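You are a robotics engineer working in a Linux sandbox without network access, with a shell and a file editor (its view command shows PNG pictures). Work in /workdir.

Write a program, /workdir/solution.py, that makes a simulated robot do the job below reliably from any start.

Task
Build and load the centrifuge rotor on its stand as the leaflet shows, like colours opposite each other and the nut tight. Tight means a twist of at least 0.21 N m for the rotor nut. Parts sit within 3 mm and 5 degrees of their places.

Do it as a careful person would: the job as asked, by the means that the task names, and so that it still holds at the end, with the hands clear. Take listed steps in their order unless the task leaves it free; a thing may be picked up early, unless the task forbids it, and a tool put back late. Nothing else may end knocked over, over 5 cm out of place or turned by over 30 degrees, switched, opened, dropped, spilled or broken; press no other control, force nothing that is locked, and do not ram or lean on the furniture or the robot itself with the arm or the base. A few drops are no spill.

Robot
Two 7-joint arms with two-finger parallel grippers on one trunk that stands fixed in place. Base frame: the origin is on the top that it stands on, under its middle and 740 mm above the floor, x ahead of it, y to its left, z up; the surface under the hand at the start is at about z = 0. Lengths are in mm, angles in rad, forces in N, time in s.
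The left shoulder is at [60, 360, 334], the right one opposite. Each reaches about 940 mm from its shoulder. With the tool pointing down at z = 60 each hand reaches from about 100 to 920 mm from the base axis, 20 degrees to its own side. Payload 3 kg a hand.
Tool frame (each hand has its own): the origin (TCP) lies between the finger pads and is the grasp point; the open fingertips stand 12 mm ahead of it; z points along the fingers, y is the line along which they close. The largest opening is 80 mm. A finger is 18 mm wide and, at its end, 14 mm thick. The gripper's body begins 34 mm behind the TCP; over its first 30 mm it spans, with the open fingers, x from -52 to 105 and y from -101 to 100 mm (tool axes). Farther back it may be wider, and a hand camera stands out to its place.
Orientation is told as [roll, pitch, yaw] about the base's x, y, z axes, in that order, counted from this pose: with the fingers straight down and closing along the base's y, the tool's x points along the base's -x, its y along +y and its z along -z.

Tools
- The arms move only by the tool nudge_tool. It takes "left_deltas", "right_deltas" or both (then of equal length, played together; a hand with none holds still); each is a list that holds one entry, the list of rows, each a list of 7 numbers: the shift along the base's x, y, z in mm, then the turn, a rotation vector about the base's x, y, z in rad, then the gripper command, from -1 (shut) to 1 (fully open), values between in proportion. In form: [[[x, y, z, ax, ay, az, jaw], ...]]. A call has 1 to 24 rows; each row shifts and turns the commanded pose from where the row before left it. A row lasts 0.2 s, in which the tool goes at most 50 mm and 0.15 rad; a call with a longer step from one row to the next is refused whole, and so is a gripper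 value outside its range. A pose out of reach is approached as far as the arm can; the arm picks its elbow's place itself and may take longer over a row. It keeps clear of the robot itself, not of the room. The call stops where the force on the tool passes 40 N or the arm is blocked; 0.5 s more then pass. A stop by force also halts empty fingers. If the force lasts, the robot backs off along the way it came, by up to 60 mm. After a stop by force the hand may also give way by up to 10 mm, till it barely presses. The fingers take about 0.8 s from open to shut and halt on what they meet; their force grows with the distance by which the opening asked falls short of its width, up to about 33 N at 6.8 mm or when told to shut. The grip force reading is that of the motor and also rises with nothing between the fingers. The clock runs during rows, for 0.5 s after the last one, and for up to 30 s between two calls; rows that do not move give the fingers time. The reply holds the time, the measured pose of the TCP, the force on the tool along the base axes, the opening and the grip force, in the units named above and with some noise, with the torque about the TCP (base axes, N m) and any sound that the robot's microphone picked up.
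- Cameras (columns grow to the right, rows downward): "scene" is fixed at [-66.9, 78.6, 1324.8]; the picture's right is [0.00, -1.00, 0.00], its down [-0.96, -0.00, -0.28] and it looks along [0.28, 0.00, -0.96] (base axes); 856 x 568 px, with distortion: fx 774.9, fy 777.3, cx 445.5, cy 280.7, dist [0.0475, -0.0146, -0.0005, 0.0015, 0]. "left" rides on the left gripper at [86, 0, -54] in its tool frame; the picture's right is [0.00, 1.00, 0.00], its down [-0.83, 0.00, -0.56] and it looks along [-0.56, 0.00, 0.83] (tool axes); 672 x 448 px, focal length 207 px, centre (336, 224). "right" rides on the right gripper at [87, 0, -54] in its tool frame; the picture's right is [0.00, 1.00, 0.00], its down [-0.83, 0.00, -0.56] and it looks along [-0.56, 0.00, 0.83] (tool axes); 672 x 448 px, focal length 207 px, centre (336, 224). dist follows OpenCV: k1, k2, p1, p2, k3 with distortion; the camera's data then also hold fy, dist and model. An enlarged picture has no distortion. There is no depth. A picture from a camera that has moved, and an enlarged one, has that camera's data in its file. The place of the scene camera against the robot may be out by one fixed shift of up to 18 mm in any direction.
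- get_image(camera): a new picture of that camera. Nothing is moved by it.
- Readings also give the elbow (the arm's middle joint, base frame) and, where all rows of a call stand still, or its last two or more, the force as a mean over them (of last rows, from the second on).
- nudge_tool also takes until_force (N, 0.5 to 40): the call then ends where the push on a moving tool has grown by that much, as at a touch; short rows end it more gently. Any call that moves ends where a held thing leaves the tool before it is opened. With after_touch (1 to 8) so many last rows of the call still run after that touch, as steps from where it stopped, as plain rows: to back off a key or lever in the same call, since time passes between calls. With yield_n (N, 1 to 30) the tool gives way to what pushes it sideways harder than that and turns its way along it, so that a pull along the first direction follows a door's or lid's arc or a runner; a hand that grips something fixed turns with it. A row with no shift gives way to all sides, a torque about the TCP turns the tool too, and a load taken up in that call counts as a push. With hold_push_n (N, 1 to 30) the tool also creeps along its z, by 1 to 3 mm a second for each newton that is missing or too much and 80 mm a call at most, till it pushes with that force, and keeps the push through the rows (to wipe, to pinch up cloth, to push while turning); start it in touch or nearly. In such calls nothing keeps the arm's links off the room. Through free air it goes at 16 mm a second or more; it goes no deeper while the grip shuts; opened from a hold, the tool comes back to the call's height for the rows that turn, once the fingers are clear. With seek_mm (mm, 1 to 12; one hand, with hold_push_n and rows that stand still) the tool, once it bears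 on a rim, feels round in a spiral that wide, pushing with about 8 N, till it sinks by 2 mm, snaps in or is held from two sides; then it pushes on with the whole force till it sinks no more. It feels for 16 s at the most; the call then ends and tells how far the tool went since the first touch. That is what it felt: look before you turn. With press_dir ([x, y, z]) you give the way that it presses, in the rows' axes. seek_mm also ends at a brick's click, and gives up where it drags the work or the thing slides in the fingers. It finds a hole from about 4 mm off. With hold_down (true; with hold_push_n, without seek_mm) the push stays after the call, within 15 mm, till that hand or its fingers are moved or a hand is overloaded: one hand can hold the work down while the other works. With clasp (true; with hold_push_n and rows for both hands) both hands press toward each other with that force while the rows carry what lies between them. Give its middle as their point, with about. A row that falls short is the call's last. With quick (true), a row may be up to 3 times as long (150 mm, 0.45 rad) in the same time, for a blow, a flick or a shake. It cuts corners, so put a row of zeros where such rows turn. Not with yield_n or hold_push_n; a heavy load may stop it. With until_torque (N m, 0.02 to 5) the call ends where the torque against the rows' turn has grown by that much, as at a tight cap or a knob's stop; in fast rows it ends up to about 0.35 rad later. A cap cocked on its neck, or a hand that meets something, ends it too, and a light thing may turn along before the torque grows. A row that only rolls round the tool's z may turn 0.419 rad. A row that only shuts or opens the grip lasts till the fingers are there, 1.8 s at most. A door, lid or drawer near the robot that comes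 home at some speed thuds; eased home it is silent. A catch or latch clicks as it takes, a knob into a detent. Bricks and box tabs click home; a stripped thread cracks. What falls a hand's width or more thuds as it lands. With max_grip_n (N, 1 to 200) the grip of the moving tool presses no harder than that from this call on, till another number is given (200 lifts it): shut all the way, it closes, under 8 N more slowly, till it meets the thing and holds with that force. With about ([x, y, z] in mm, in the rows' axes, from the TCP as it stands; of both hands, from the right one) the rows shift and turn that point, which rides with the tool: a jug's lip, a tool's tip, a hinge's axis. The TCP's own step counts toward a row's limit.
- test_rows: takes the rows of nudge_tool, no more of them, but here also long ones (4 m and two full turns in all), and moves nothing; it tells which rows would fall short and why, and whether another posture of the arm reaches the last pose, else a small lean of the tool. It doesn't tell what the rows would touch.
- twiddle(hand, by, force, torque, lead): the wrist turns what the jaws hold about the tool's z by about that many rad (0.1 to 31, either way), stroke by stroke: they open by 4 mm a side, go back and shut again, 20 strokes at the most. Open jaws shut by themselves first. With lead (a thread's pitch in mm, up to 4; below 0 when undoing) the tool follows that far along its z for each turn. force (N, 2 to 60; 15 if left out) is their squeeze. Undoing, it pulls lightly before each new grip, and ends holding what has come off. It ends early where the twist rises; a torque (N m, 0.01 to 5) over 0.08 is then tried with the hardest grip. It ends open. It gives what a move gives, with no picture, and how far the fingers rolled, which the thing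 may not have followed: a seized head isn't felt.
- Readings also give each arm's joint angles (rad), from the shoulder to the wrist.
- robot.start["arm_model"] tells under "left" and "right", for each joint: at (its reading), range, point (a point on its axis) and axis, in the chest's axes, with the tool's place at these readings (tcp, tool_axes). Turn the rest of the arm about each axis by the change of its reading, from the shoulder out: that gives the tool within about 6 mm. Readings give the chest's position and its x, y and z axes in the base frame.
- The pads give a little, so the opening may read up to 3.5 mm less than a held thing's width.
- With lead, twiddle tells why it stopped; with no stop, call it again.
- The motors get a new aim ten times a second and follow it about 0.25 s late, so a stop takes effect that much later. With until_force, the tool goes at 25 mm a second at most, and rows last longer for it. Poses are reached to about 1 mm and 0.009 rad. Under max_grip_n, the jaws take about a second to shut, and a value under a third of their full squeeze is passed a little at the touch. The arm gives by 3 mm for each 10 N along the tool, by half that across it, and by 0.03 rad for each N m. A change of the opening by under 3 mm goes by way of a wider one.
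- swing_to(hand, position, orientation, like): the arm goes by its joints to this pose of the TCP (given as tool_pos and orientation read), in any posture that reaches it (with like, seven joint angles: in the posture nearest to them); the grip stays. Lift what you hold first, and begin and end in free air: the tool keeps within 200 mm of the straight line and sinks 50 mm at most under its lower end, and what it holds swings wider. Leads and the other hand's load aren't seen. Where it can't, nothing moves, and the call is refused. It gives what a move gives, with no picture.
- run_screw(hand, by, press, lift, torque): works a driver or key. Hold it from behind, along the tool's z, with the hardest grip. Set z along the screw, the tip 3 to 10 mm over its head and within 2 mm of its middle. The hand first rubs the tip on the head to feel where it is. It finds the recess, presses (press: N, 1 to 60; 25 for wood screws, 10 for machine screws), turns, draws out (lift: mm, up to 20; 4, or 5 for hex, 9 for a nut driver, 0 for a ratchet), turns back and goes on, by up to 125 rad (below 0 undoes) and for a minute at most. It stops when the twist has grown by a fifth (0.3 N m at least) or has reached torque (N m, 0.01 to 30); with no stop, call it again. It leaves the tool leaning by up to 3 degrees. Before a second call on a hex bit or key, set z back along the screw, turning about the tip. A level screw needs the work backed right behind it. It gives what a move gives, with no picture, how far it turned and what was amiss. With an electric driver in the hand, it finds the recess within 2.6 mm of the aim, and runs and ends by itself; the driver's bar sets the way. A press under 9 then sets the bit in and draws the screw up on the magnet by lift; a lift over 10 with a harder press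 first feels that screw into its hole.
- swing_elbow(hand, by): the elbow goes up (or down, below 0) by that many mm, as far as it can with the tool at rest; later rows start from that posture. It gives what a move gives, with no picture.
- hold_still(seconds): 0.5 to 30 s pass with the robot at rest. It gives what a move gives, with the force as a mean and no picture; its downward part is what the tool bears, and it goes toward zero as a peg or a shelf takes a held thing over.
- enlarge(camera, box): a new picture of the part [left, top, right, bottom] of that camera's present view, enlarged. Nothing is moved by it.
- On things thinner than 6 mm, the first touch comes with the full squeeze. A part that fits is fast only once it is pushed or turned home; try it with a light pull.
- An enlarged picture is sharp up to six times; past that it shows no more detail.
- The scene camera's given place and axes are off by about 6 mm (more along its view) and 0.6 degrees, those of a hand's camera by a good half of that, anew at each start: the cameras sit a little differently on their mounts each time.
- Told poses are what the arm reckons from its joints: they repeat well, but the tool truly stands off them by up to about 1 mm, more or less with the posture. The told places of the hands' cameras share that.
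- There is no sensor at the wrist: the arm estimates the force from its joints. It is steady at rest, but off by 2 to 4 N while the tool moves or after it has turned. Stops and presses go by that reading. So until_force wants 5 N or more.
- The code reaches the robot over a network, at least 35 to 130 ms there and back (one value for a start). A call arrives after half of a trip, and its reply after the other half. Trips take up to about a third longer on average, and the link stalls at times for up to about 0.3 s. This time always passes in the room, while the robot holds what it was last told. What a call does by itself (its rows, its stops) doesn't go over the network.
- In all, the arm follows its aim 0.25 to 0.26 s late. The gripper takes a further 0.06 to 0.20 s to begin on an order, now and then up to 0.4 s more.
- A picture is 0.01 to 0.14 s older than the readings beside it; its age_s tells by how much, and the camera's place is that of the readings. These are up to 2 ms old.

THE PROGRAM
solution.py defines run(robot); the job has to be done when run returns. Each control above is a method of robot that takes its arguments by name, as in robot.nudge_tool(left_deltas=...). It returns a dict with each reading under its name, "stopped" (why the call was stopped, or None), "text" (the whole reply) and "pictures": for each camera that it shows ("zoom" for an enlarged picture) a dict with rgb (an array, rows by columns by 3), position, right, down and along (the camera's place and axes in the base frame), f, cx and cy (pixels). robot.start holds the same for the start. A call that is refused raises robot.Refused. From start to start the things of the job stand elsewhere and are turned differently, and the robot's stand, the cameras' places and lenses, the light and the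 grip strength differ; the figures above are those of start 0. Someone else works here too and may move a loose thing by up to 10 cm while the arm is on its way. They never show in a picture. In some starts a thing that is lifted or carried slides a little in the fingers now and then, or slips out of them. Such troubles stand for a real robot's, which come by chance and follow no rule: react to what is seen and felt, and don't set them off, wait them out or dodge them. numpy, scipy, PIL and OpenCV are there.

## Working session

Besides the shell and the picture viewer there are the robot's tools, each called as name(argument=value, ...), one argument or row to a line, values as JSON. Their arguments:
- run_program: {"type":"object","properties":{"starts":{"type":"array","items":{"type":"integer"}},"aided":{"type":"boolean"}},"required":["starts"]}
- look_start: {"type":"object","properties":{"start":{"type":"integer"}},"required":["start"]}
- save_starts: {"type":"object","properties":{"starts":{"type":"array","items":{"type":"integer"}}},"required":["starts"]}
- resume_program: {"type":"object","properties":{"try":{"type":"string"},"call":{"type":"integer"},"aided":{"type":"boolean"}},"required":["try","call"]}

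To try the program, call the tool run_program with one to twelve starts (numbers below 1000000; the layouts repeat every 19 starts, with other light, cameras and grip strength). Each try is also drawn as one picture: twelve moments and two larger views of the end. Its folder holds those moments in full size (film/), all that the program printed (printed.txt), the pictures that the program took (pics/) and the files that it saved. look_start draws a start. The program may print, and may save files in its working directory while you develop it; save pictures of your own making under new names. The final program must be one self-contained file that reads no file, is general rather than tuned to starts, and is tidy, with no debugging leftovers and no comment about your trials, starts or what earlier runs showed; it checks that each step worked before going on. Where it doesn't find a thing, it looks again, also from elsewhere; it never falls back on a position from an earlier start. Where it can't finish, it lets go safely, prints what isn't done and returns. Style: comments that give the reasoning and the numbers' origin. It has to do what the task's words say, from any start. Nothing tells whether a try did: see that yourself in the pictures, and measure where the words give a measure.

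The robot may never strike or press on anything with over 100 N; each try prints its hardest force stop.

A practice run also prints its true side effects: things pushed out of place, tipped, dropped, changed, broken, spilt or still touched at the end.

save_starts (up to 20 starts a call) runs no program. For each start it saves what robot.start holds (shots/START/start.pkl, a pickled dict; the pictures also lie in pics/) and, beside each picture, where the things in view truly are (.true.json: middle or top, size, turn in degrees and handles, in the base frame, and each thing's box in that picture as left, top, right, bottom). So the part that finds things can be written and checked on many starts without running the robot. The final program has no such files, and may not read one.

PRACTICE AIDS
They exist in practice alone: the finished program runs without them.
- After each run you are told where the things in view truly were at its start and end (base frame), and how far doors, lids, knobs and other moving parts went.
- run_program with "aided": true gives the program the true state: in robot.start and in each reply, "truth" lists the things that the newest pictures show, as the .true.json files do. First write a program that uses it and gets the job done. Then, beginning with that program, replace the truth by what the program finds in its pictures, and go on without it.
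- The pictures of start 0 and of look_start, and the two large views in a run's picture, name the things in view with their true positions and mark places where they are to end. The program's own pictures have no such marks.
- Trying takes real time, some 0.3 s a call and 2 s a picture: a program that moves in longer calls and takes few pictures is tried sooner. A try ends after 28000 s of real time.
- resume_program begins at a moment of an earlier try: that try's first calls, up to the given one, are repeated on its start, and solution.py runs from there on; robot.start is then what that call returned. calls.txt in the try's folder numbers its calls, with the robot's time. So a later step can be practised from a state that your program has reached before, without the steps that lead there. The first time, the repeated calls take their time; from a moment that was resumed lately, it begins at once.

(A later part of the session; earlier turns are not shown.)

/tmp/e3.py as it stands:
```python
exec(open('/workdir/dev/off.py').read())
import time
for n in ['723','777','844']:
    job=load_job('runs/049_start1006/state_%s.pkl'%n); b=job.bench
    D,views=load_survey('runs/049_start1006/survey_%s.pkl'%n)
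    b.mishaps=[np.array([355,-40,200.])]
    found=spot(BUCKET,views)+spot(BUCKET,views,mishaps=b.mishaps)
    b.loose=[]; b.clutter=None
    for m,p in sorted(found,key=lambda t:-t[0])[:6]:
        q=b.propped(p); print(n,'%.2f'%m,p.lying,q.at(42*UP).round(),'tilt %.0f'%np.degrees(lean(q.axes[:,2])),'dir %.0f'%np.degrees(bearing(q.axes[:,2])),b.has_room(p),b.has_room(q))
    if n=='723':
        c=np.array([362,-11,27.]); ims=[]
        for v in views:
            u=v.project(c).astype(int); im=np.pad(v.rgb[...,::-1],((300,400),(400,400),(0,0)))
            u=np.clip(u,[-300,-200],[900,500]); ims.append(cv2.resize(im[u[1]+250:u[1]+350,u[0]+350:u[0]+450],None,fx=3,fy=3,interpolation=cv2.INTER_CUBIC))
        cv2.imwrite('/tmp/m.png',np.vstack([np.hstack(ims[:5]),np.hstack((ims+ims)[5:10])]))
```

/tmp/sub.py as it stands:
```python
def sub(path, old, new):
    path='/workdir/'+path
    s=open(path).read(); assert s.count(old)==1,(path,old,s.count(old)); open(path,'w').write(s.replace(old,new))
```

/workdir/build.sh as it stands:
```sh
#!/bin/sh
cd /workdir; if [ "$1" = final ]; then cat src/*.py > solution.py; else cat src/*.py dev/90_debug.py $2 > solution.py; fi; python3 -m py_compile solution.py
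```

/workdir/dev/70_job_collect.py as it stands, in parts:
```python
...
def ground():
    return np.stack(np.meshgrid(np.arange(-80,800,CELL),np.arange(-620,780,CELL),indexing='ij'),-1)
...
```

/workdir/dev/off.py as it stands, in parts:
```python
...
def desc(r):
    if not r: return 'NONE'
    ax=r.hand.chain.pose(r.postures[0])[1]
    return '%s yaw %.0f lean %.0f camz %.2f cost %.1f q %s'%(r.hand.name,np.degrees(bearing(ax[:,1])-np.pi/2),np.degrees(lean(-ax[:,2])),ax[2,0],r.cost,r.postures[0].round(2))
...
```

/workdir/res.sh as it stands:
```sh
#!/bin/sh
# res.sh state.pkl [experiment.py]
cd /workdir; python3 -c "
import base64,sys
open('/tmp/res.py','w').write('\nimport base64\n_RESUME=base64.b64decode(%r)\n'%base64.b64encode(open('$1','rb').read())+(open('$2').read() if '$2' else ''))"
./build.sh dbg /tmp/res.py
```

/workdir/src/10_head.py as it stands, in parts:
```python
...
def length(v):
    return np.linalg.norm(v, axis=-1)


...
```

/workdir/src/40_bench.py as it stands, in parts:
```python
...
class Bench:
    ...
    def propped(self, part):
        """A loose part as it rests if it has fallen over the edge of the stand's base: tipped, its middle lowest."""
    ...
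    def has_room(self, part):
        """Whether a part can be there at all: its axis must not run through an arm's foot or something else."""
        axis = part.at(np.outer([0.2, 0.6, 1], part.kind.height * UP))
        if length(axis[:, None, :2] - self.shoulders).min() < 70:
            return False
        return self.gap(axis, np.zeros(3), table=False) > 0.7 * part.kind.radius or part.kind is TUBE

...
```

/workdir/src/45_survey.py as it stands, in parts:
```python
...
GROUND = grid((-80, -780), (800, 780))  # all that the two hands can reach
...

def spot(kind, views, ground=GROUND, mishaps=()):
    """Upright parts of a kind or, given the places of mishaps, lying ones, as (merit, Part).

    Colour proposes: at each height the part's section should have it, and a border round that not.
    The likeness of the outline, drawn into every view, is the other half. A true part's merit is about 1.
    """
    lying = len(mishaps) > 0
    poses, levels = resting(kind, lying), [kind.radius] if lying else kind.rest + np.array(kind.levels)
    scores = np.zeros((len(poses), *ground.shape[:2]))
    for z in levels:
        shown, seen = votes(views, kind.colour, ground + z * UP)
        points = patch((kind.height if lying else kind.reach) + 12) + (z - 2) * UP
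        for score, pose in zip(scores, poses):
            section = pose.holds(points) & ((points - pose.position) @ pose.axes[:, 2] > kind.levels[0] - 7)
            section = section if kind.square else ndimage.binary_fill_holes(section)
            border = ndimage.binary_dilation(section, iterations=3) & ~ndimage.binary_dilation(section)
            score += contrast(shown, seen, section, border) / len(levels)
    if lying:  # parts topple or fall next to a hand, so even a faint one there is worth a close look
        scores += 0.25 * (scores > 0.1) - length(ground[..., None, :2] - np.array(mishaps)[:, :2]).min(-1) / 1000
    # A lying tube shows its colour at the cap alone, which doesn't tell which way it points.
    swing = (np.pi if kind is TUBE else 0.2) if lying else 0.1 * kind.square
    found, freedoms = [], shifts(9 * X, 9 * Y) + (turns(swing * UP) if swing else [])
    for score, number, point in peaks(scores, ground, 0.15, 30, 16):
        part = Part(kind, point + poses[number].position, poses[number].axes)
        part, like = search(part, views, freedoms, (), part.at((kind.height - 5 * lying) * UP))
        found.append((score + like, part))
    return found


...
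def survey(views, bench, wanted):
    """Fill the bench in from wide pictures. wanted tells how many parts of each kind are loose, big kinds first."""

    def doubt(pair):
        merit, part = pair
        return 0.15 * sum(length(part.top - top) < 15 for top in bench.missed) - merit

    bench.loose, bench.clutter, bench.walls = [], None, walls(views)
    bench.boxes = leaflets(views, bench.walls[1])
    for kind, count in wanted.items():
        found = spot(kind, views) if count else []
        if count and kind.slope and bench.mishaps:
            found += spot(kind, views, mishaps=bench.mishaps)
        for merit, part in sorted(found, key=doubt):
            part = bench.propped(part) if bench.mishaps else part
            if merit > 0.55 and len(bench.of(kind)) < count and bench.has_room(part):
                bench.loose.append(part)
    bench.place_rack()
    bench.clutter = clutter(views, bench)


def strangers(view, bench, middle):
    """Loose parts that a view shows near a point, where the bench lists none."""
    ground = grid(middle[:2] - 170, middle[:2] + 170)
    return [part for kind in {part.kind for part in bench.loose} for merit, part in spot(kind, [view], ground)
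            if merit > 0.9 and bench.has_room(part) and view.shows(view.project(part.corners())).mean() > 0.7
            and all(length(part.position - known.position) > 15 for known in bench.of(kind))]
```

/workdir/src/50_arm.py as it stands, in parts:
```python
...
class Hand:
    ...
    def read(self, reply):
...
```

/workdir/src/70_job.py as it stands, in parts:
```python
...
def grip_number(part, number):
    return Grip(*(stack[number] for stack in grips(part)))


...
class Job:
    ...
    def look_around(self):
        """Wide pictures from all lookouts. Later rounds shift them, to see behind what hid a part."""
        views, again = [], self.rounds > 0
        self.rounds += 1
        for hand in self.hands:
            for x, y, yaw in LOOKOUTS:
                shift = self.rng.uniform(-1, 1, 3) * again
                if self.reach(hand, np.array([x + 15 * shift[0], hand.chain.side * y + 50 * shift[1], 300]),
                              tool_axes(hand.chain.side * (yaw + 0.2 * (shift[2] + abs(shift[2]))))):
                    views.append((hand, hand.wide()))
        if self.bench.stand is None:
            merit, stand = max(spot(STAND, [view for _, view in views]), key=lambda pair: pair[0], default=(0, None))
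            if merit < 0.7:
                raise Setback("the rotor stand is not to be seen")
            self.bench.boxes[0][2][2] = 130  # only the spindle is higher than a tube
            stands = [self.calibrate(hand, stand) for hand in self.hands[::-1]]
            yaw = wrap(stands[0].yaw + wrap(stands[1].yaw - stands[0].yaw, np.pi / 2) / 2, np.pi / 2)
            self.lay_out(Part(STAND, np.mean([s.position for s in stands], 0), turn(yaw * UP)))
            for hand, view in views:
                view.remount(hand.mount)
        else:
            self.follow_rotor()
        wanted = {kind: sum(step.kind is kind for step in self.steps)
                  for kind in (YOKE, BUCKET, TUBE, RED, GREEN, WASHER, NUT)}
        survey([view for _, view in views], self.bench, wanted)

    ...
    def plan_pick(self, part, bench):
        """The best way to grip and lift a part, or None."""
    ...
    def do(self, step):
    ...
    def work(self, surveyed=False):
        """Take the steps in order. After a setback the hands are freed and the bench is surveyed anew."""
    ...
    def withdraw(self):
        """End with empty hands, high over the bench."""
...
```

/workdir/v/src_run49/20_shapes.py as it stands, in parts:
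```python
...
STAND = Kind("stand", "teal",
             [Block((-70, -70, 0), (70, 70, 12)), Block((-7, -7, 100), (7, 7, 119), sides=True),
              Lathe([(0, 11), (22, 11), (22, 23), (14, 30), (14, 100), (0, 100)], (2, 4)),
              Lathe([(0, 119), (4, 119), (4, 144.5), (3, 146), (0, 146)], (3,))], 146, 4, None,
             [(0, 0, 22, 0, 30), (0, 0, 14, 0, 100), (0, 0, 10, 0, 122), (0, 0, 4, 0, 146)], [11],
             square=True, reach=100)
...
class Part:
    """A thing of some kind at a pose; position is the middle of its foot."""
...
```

View /tmp/m.png

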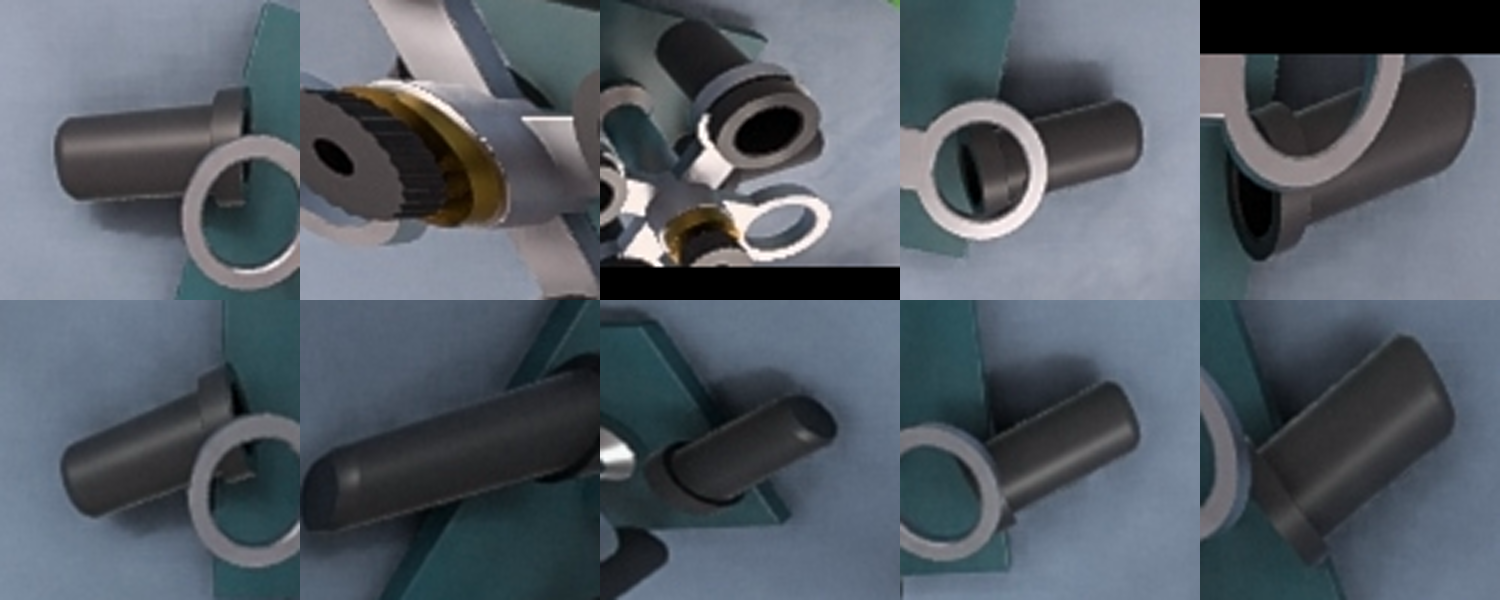

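```bash
cd /workdir && cat > /tmp/p2.py <<'E'
exec(open('/tmp/sub.py').read())
sub('src/45_survey.py','''            part = bench.propped(part) if bench.mishaps else part
''','')
sub('src/45_survey.py','''def spot(kind, views, ground=GROUND, mishaps=()):
    """Upright parts of a kind or, given the places of mishaps, lying ones, as (merit, Part).
''','''def spot(kind, views, bench, ground=GROUND, lying=False):
    """Upright parts of a kind, or lying ones, as (merit, Part).
''')
sub('src/45_survey.py','''    lying = len(mishaps) > 0
''','')
sub('src/45_survey.py','''        scores += 0.25 * (scores > 0.1) - length(ground[..., None, :2] - np.array(mishaps)[:, :2]).min(-1) / 1000
''','''        scores += 0.25 * (scores > 0.1) - length(ground[..., None, :2] - np.array(bench.mishaps)[:, :2]).min(-1) / 1000
''')
sub('src/45_survey.py','''        part = Part(kind, point + poses[number].position, poses[number].axes)
''','''        part = Part(kind, point + poses[number].position, poses[number].axes)
        part = bench.propped(part) if bench.stand and bench.mishaps else part
''')
sub('src/45_survey.py','''        found = spot(kind, views) if count else []
        if count and kind.slope and bench.mishaps:
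            found += spot(kind, views, mishaps=bench.mishaps)
''','''        found = spot(kind, views, bench) if count else []
        if count and kind.slope and bench.mishaps:
            found += spot(kind, views, bench, lying=True)
''')
sub('src/45_survey.py','''    return [part for kind in {part.kind for part in bench.loose} for merit, part in spot(kind, [view], ground)
''','''    return [part for kind in {part.kind for part in bench.loose} for merit, part in spot(kind, [view], bench, ground)
''')
sub('src/70_job.py','''            merit, stand = max(spot(STAND, [view for _, view in views]), key=lambda pair: pair[0], default=(0, None))
''','''            found = spot(STAND, [view for _, view in views], self.bench)
            merit, stand = max(found, key=lambda pair: pair[0], default=(0, None))
''')
E
python3 /tmp/p2.py && sed -i 's/found=spot(BUCKET,views)+spot(BUCKET,views,mishaps=b.mishaps)/found=spot(BUCKET,views,b)+spot(BUCKET,views,b,lying=True)/; s/q=b.propped(p)/q=p/' /tmp/e3.py && cat >> /tmp/e3.py <<'E'
    b.loose=[]; m,p=max([f for f in found if b.has_room(f[1])],key=lambda t:t[0]); b.loose=[p]
    w=job.plan_pick(p,b); print('   ',desc(w), w and grip_number(p,w.number))
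E
python3 /tmp/e3.py; awk 'length>120' src/*.py
```

```text
723 0.58 True [394. -15.  20.] tilt 86 dir -154 True True
723 0.56 False [ 32. -17.  42.] tilt 0 dir 0 False False
723 0.55 True [367. -20.  20.] tilt 86 dir 107 False False
723 0.53 False [431.  94.  54.] tilt 0 dir 0 False False
723 0.44 True [370.  -4.  26.] tilt 95 dir -56 True True
723 0.44 True [334. -30.  20.] tilt 86 dir -74 True True
    right yaw 26 lean 26 camz -0.44 cost 7.9 q [ 1.58  0.43 -0.63  2.78  0.   -0.38  0.59] Grip(position=array([351.5095337 , -35.05439327,  23.44543685]), axes=array([[-0.80871653, -0.43634471,  0.39443741],
       [-0.39218403,  0.89977958,  0.19128093],
       [-0.43837115,  0.        , -0.89879405]]), opening=np.float64(60.7), aside=np.float64(0.0), skew=np.float64(0.0), rough=np.False_, cost=np.float64(5.681501640532407))
777 0.56 True [367. -20.  20.] tilt 86 dir 108 False False
777 0.56 True [397. -17.  20.] tilt 86 dir -158 True True
777 0.50 False [429.  93.  54.] tilt 0 dir 0 False False
777 0.48 True [369. -11.  27.] tilt 77 dir 97 True True
777 0.47 False [300.  93.  54.] tilt 0 dir 0 False False
777 0.44 True [339. -16.  27.] tilt 95 dir -71 True True
    right yaw 22 lean 26 camz -0.44 cost 8.5 q [ 1.64  0.44 -0.68  2.77  0.01 -0.35  0.66] Grip(position=array([354.29956684, -34.99643377,  23.44543685]), axes=array([[-0.83137882, -0.37998247,  0.40549054],
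       [-0.34152599,  0.92499369,  0.16657335],
       [-0.43837115,  0.        , -0.89879405]]), opening=np.float64(60.7), aside=np.float64(0.0), skew=np.float64(0.0), rough=np.False_, cost=np.float64(5.681501640532421))
844 0.63 False [ 31. -16.  42.] tilt 0 dir 0 False False
844 0.56 True [393.  -9.  20.] tilt 86 dir -156 True True
844 0.53 True [367. -20.  20.] tilt 86 dir 107 False False
844 0.51 False [429.  92.  54.] tilt 0 dir 0 False False
844 0.47 False [301.  92.  54.] tilt 0 dir 0 False False
844 0.45 True [370. -11.  27.] tilt 77 dir 100 True True
    left yaw -156 lean 48 camz 0.74 cost 10.6 q [ 1.17  0.43 -0.03  2.32 -1.24  0.89 -0.51] Grip(position=array([349.10163145, -28.50608793,  23.53079995]), axes=array([[ 0.61286267,  0.40138625,  0.68065295],
       [ 0.26857982, -0.91590888,  0.29828811],
       [ 0.74314483,  0.        , -0.66913061]]), opening=np.float64(60.7), aside=np.float64(0.0), skew=np.float64(0.0), rough=np.False_, cost=np.float64(7.145611898777405))
```

```bash
cd /workdir && rm -rf src && cp -r v/src_run49 src && python3 /tmp/p1.py && awk 'length>120' src/*.py; grep -n -E "DROPPED|STEP 6|look_around" runs/049_start1006/log.txt | sed -n 1,40p | cut -c1-150 | tail -22; sed -n 672,684p runs/049_start1006/calls.txt; cat > /tmp/exp.py <<'E'
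def _experiment(job):
    b=job.bench; b.mishaps.append(np.array([364.0, 91.4, 189.5])); job.steps[0].tries=0
    job.steps_all=job.steps
    for h in job.hands: h.held=None; h.opening=h.width
    n=len(job.steps); do=job.do
    def stop(step):
        if len(job.steps)<n: raise SystemError('done')
        do(step)
    job.do=stop
    try: job.work(False)
    except SystemError: pass
    job.withdraw(); print('left',len(job.steps))
E
./res.sh runs/049_start1001/state_139.pkl /tmp/exp.py
```

```text
64:[299] DROPPED nut [241.7, 135.4, 200.4]
67:[357] look_around mounts [[-0.4, -1.5, -0.1, 3.4, -6.8, 5.4], [3.1, 2.3, 5.7, -1.1, 1.1, 2.9]] [('bucke', 180, 61), ('bucke', 406, -126), ('bucke',
196:[717] DROPPED bucket [366.8, -40.5, 217.0]
200:[772] look_around mounts [[-0.4, -1.5, -0.1, 3.4, -6.8, 5.4], [3.1, 2.3, 5.7, -1.1, 1.1, 2.9]] [('bucke', 384, -242), ('bucke_LY', 418, -131), ('t
246:[925] look_around mounts [[-0.4, -1.5, -0.1, 3.4, -6.8, 5.4], [3.1, 2.3, 5.7, -1.1, 1.1, 2.9]] [('bucke', 384, -242), ('bucke', 330, -124), ('tube
257:[1016] look_around mounts [[-0.4, -1.5, -0.1, 3.4, -6.8, 5.4], [3.1, 2.3, 5.7, -1.1, 1.1, 2.9]] [('bucke', 384, -241), ('bucke', 323, -73), ('tube
280:[1083] STEP 6 bucket call 666
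288:[1104] DROPPED bucket [382.7, -49.7, 203.8]
291:[1153] look_around mounts [[-0.4, -1.5, -0.1, 3.4, -6.8, 5.4], [3.1, 2.3, 5.7, -1.1, 1.1, 2.9]] [('tube', 492, 332), ('tube', 484, 284), ('red a',
293:[1153] STEP 6 bucket call 723
300:[1241] look_around mounts [[-0.4, -1.5, -0.1, 3.4, -6.8, 5.4], [3.1, 2.3, 5.7, -1.1, 1.1, 2.9]] [('bucke_LY', 436, -1), ('tube', 492, 332), ('tube
304:[1241] STEP 6 bucket call 777
313:[1349] look_around mounts [[-0.4, -1.5, -0.1, 3.4, -6.8, 5.4], [3.1, 2.3, 5.7, -1.1, 1.1, 2.9]] [('bucke_LY', 432, 7), ('tube', 492, 332), ('tube'
317:[1349] STEP 6 bucket call 844
330:[1443] look_around mounts [[-0.4, -1.5, -0.1, 3.4, -6.8, 5.4], [3.1, 2.3, 5.7, -1.1, 1.1, 2.9]] [('bucke_LY', 439, 0), ('tube', 492, 333), ('tube'
334:[1443] STEP 6 bucket call 904
345:[1543] look_around mounts [[-0.4, -1.5, -0.1, 3.4, -6.8, 5.4], [3.1, 2.3, 5.7, -1.1, 1.1, 2.9]] [('tube', 492, 332), ('tube', 483, 284), ('red a',
347:[1543] STEP 6 bucket call 965
354:[1632] look_around mounts [[-0.4, -1.5, -0.1, 3.4, -6.8, 5.4], [3.1, 2.3, 5.7, -1.1, 1.1, 2.9]] [('tube', 492, 332), ('tube', 483, 284), ('red a',
356:[1632] STEP 6 bucket call 1019
363:[1718] look_around mounts [[-0.4, -1.5, -0.1, 3.4, -6.8, 5.4], [3.1, 2.3, 5.7, -1.1, 1.1, 2.9]] [('tube', 492, 332), ('tube', 484, 285), ('red a',
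365:[1718] STEP 6 bucket call 1073
672 1093.6 s nudge_tool
673 1093.7 s get_image
674 1094.0 s enlarge
675 1095.5 s nudge_tool
676 1097.1 s nudge_tool
677 1098.5 s nudge_tool
678 1100.1 s nudge_tool
679 1101.7 s swing_to
680 1102.6 s swing_to
681 1103.8 s nudge_tool
682 1105.2 s nudge_tool
683 1106.3 s nudge_tool
684 1108.8 s swing_to
```

resume_program(
  try="049_start1001",
  call=139,
)

```text
start 1001: the program ran to its end; ended at 311 s after 73 calls; force stops 0; side effects: none; picture: runs/050_start1001/film.png
truly, at the start (base frame, mm): rotor yoke middle [342.0, 293.0, 14.0], turned -83.0 degrees; clamp washer middle [242.0, -10.0, 4.0], turned -144.0 degrees; rotor bucket middle [496.0, 90.0, 43.0], turned 20.0 degrees; tube adapter middle [495.0, 17.0, 23.0], turned -118.0 degrees; rotor bucket middle [380.0, -266.0, 43.0], turned 26.0 degrees; tube adapter middle [401.0, -72.0, 23.0], turned 113.0 degrees; rotor bucket middle [497.0, -158.0, 43.0], turned -73.0 degrees; tube adapter middle [119.0, -141.0, 23.0], turned -13.0 degrees; rotor bucket middle [327.0, -46.0, 43.0], turned -6.0 degrees; tube adapter middle [137.0, 197.0, 23.0], turned -137.0 degrees; purple-capped tube middle [523.0, 363.0, 64.0], turned -116.0 degrees; purple-capped tube middle [543.0, 407.0, 64.0], turned -116.0 degrees; rotor nut middle [167.0, 76.0, 8.0], turned -179.0 degrees; tube stand middle [533.0, 385.0, 33.0], turned -116.0 degrees; carton of spares middle [645.0, 540.0, 30.0], turned -90.0 degrees; leaflet middle [639.0, 90.0, 133.0], turned -90.0 degrees
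truly, at the end (base frame, mm): rotor yoke middle [365.0, 91.0, 114.0], turned 0.0 degrees; clamp washer middle [242.0, -10.0, 4.0], turned -144.0 degrees; rotor bucket middle [496.0, 90.0, 43.0], turned 20.0 degrees; tube adapter middle [495.0, 17.0, 23.0], turned -118.0 degrees; rotor bucket middle [380.0, -266.0, 43.0], turned 26.0 degrees; tube adapter middle [401.0, -72.0, 23.0], turned 113.0 degrees; rotor bucket middle [497.0, -158.0, 43.0], turned -73.0 degrees; tube adapter middle [119.0, -141.0, 23.0], turned -13.0 degrees; rotor bucket middle [327.0, -46.0, 43.0], turned -6.0 degrees; tube adapter middle [137.0, 197.0, 23.0], turned -137.0 degrees; purple-capped tube middle [523.0, 363.0, 64.0], turned -116.0 degrees; purple-capped tube middle [543.0, 407.0, 64.0], turned -116.0 degrees; rotor nut middle [167.0, 76.0, 8.0], turned -179.0 degrees
left 12
```

```bash
cd /workdir && python3 dev/sumr.py runs/050_start1001 | cut -c1-400; sed -i 's/364.0, 91.4, 189.5/382.7, -49.7, 203.8/' /tmp/exp.py; ./res.sh runs/049_start1006/state_723.pkl /tmp/exp.py
```

```text
== runs/050_start1001
 1:.65 r30/0 r45/0 r-225/0 r75/0
[245] 0 yoke    c45 l-90/0 2:.51 3:.43 4:.48 grip(0.1 -2.0 t6.95) 5:.59 <touch> 6:.62 !! left 12
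```

resume_program(
  try="049_start1006",
  call=723,
)

```text
start 1006: the program ran to its end; ended at 1384 s after 142 calls; force stops 0; side effects: none; picture: runs/051_start1006/film.png
truly, at the start (base frame, mm): rotor yoke middle [337.0, 275.0, 14.0], turned -92.0 degrees; clamp washer middle [467.0, 493.0, 4.0], turned 144.0 degrees; rotor bucket middle [180.0, 60.0, 43.0], turned -173.0 degrees; tube adapter middle [300.0, -327.0, 23.0], turned 113.0 degrees; rotor bucket middle [384.0, -242.0, 43.0], turned -101.0 degrees; tube adapter middle [499.0, -7.0, 23.0], turned -84.0 degrees; rotor bucket middle [489.0, -101.0, 43.0], turned 144.0 degrees; tube adapter middle [128.0, -141.0, 23.0], turned 64.0 degrees; rotor bucket middle [406.0, -126.0, 43.0], turned 154.0 degrees; tube adapter middle [215.0, -73.0, 23.0], turned 137.0 degrees; purple-capped tube middle [483.0, 285.0, 64.0], turned -100.0 degrees; purple-capped tube middle [491.0, 332.0, 64.0], turned -100.0 degrees; rotor nut middle [144.0, 161.0, 8.0], turned 131.0 degrees; leaflet middle [645.0, 51.0, 133.0], turned -90.0 degrees; tube stand middle [487.0, 308.0, 33.0], turned -100.0 degrees; carton of seals middle [530.0, -295.0, 20.0], turned -90.0 degrees
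truly, at the end (base frame, mm): rotor yoke middle [365.0, 90.0, 114.0], turned -90.0 degrees; clamp washer middle [365.0, 90.0, 132.0], turned 86.0 degrees; rotor bucket middle [366.0, 153.0, 80.0], turned -173.0 degrees; tube adapter middle [300.0, -327.0, 23.0], turned 113.0 degrees; rotor bucket middle [365.0, 28.0, 80.0], turned -32.0 degrees; tube adapter middle [499.0, -7.0, 23.0], turned -84.0 degrees; rotor bucket middle [428.0, 90.0, 80.0], turned 159.0 degrees; tube adapter middle [128.0, -141.0, 23.0], turned 64.0 degrees; rotor bucket middle [302.0, 91.0, 80.0], turned 78.0 degrees; tube adapter middle [215.0, -73.0, 23.0], turned 137.0 degrees; purple-capped tube middle [483.0, 285.0, 64.0], turned -100.0 degrees; purple-capped tube middle [491.0, 332.0, 64.0], turned -100.0 degrees; rotor nut middle [365.0, 90.0, 144.0], turned 147.0 degrees
Setback at the bucket: things have been moved near the bucket.
left 6
```

```bash
cd /workdir; python3 dev/sumr.py runs/051_start1006 | cut -c1-600; grep -E "plan_pick|STOP|fit " runs/051_start1006/log.txt | cut -c1-220
```

```text
== runs/051_start1006
 1:.67 l-244./26 l-244./26 r0/0
[1210] 6 bucket  c45 l-244./26 2:.17 !! Setback at the bucket: things have been moved near the bucket. 3:.69 l-72./48 l-72./48 r-0/0
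[1293] 6 bucket  c95 l-72./48 4:.52 r-248./0 {put_down [416.34, -152.71, 17.25] cpu 2.32} r-248./0 5:.4 6:.17 7:.34 8:.18 9:.59 grip(-2.5 1.7 t84.0) 10:.5 11:.8 !! left 6
[1210]   fit 1 yoke 0.67 top [366.21, 90.28, 128.0] d [0.6, 0.03, 0.0] turn [0.0, 0.0, 0.28]
[1210] plan_pick bucket LYING LATER [343.98, 31.18, 30.58] left yaw -244.46 lean 26.0 cost 7.94 [0.93, 0.57, -0.0, 1.96, -0.1, 1.07, -3.27] cpu 0.47
[1210] plan_pick bucket LYING [343.98, 31.18, 30.58] left yaw -244.46 lean 26.0 cost 7.94 [0.93, 0.57, -0.0, 1.96, -0.1, 1.07, -3.27] cpu 0.48
[1210] plan_pick green adapter LATER [499.33, -6.57, 0.0] right yaw 0.0 lean 0.0 cost 0.92 [0.68, 0.43, 0.0, 2.17, -0.0, 0.54, 0.68] cpu 0.41
[1210] plan_pick bucket LYING [343.98, 31.18, 30.58] left yaw -244.46 lean 26.0 cost 7.94 [0.93, 0.57, -0.0, 1.96, -0.1, 1.07, -3.27] cpu 0.47
[1237]   fit 2 bucket 0.17 top [384.57, -47.34, 22.54] d [4.11, -2.17, 0.0] turn [-0.0, 0.0, 3.93]
[1293]   fit 3 yoke 0.69 top [366.11, 90.15, 128.0] d [0.51, -0.1, 0.0] turn [0.0, 0.0, 0.28]
[1293] plan_pick bucket LYING LATER [379.53, -59.11, 17.25] left yaw -72.54 lean 48.0 cost 19.42 [0.99, 0.77, -0.0, 1.66, -0.21, 1.54, -0.18] rough skew 0.0 cpu 0.55
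[1293] plan_pick bucket LYING [379.53, -59.11, 17.25] left yaw -72.54 lean 48.0 cost 19.42 [0.99, 0.77, -0.0, 1.66, -0.21, 1.54, -0.18] rough skew 0.0 cpu 0.53
[1293] plan_pick green adapter LATER [499.66, -7.32, 0.0] right yaw -0.0 lean 0.0 cost 0.81 [0.68, 0.43, 0.0, 2.17, -0.0, 0.54, 0.68] cpu 0.4
[1293] plan_pick bucket LYING [379.53, -59.11, 17.25] left yaw -72.54 lean 48.0 cost 19.42 [0.99, 0.77, -0.0, 1.66, -0.21, 1.54, -0.18] rough skew 0.0 cpu 0.55
[1318]   fit 4 bucket 0.52 top [346.67, 27.65, 34.33] d [-7.87, 7.33, 0.0] turn [0.0, 0.0, 4.15]
[1325] plan_pick bucket LYING [416.34, -152.71, 17.25] right yaw -248.39 lean 0.0 cost 10.05 [0.72, 0.21, -0.0, 2.61, 0.0, 0.32, -1.23] cpu 0.78
[1338] plan_pick bucket LYING [416.34, -152.71, 17.25] right yaw -248.39 lean 0.0 cost 10.79 [0.72, 0.21, -0.0, 2.61, 0.0, 0.32, -1.23] cpu 0.72
[1348]   fit 5 bucket 0.4 top [401.98, -75.26, 34.33] d [16.32, 0.03, 0.0] turn [-0.0, 0.0, -3.14]
[1363]   fit 6 bucket 0.17 top [364.79, 26.16, 211.83] d [-0.48, -0.41, 1.07] turn [0.0, 0.0, 0.0]
[1363]   fit 7 bucket 0.34 top [363.76, 28.88, 216.44] d [-1.51, 2.31, 3.67] turn [1.86, 1.58, -0.01]
[1363]   fit 8 bucket 0.18 top [364.7, 26.08, 213.23] d [-0.57, -0.48, 2.46] turn [0.0, 0.0, 0.0]
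[1363]   fit 9 bucket 0.59 top [358.74, 34.57, 214.49] d [-6.53, 8.01, 1.72] turn [-4.24, -3.59, 0.02]
[1363]   fit 10 yoke 0.5 top [366.07, 90.48, 128.16] d [0.46, 0.23, 0.16] turn [0.0, 0.0, 0.24]
[1374]   fit 11 bucket 0.8 top [365.69, 28.41, 122.49] d [0.17, 1.16, 0.49] turn [0.0, 0.0, 0.0]
```

```bash
cd /workdir && cp -r src v/src_run52 && ./build.sh && rm -f log.txt && df -h /workdir | tail -1 && du -sh runs
```

```text
/dev/vda        252G  6.7G   75G   9% /
4.8G	runs
```

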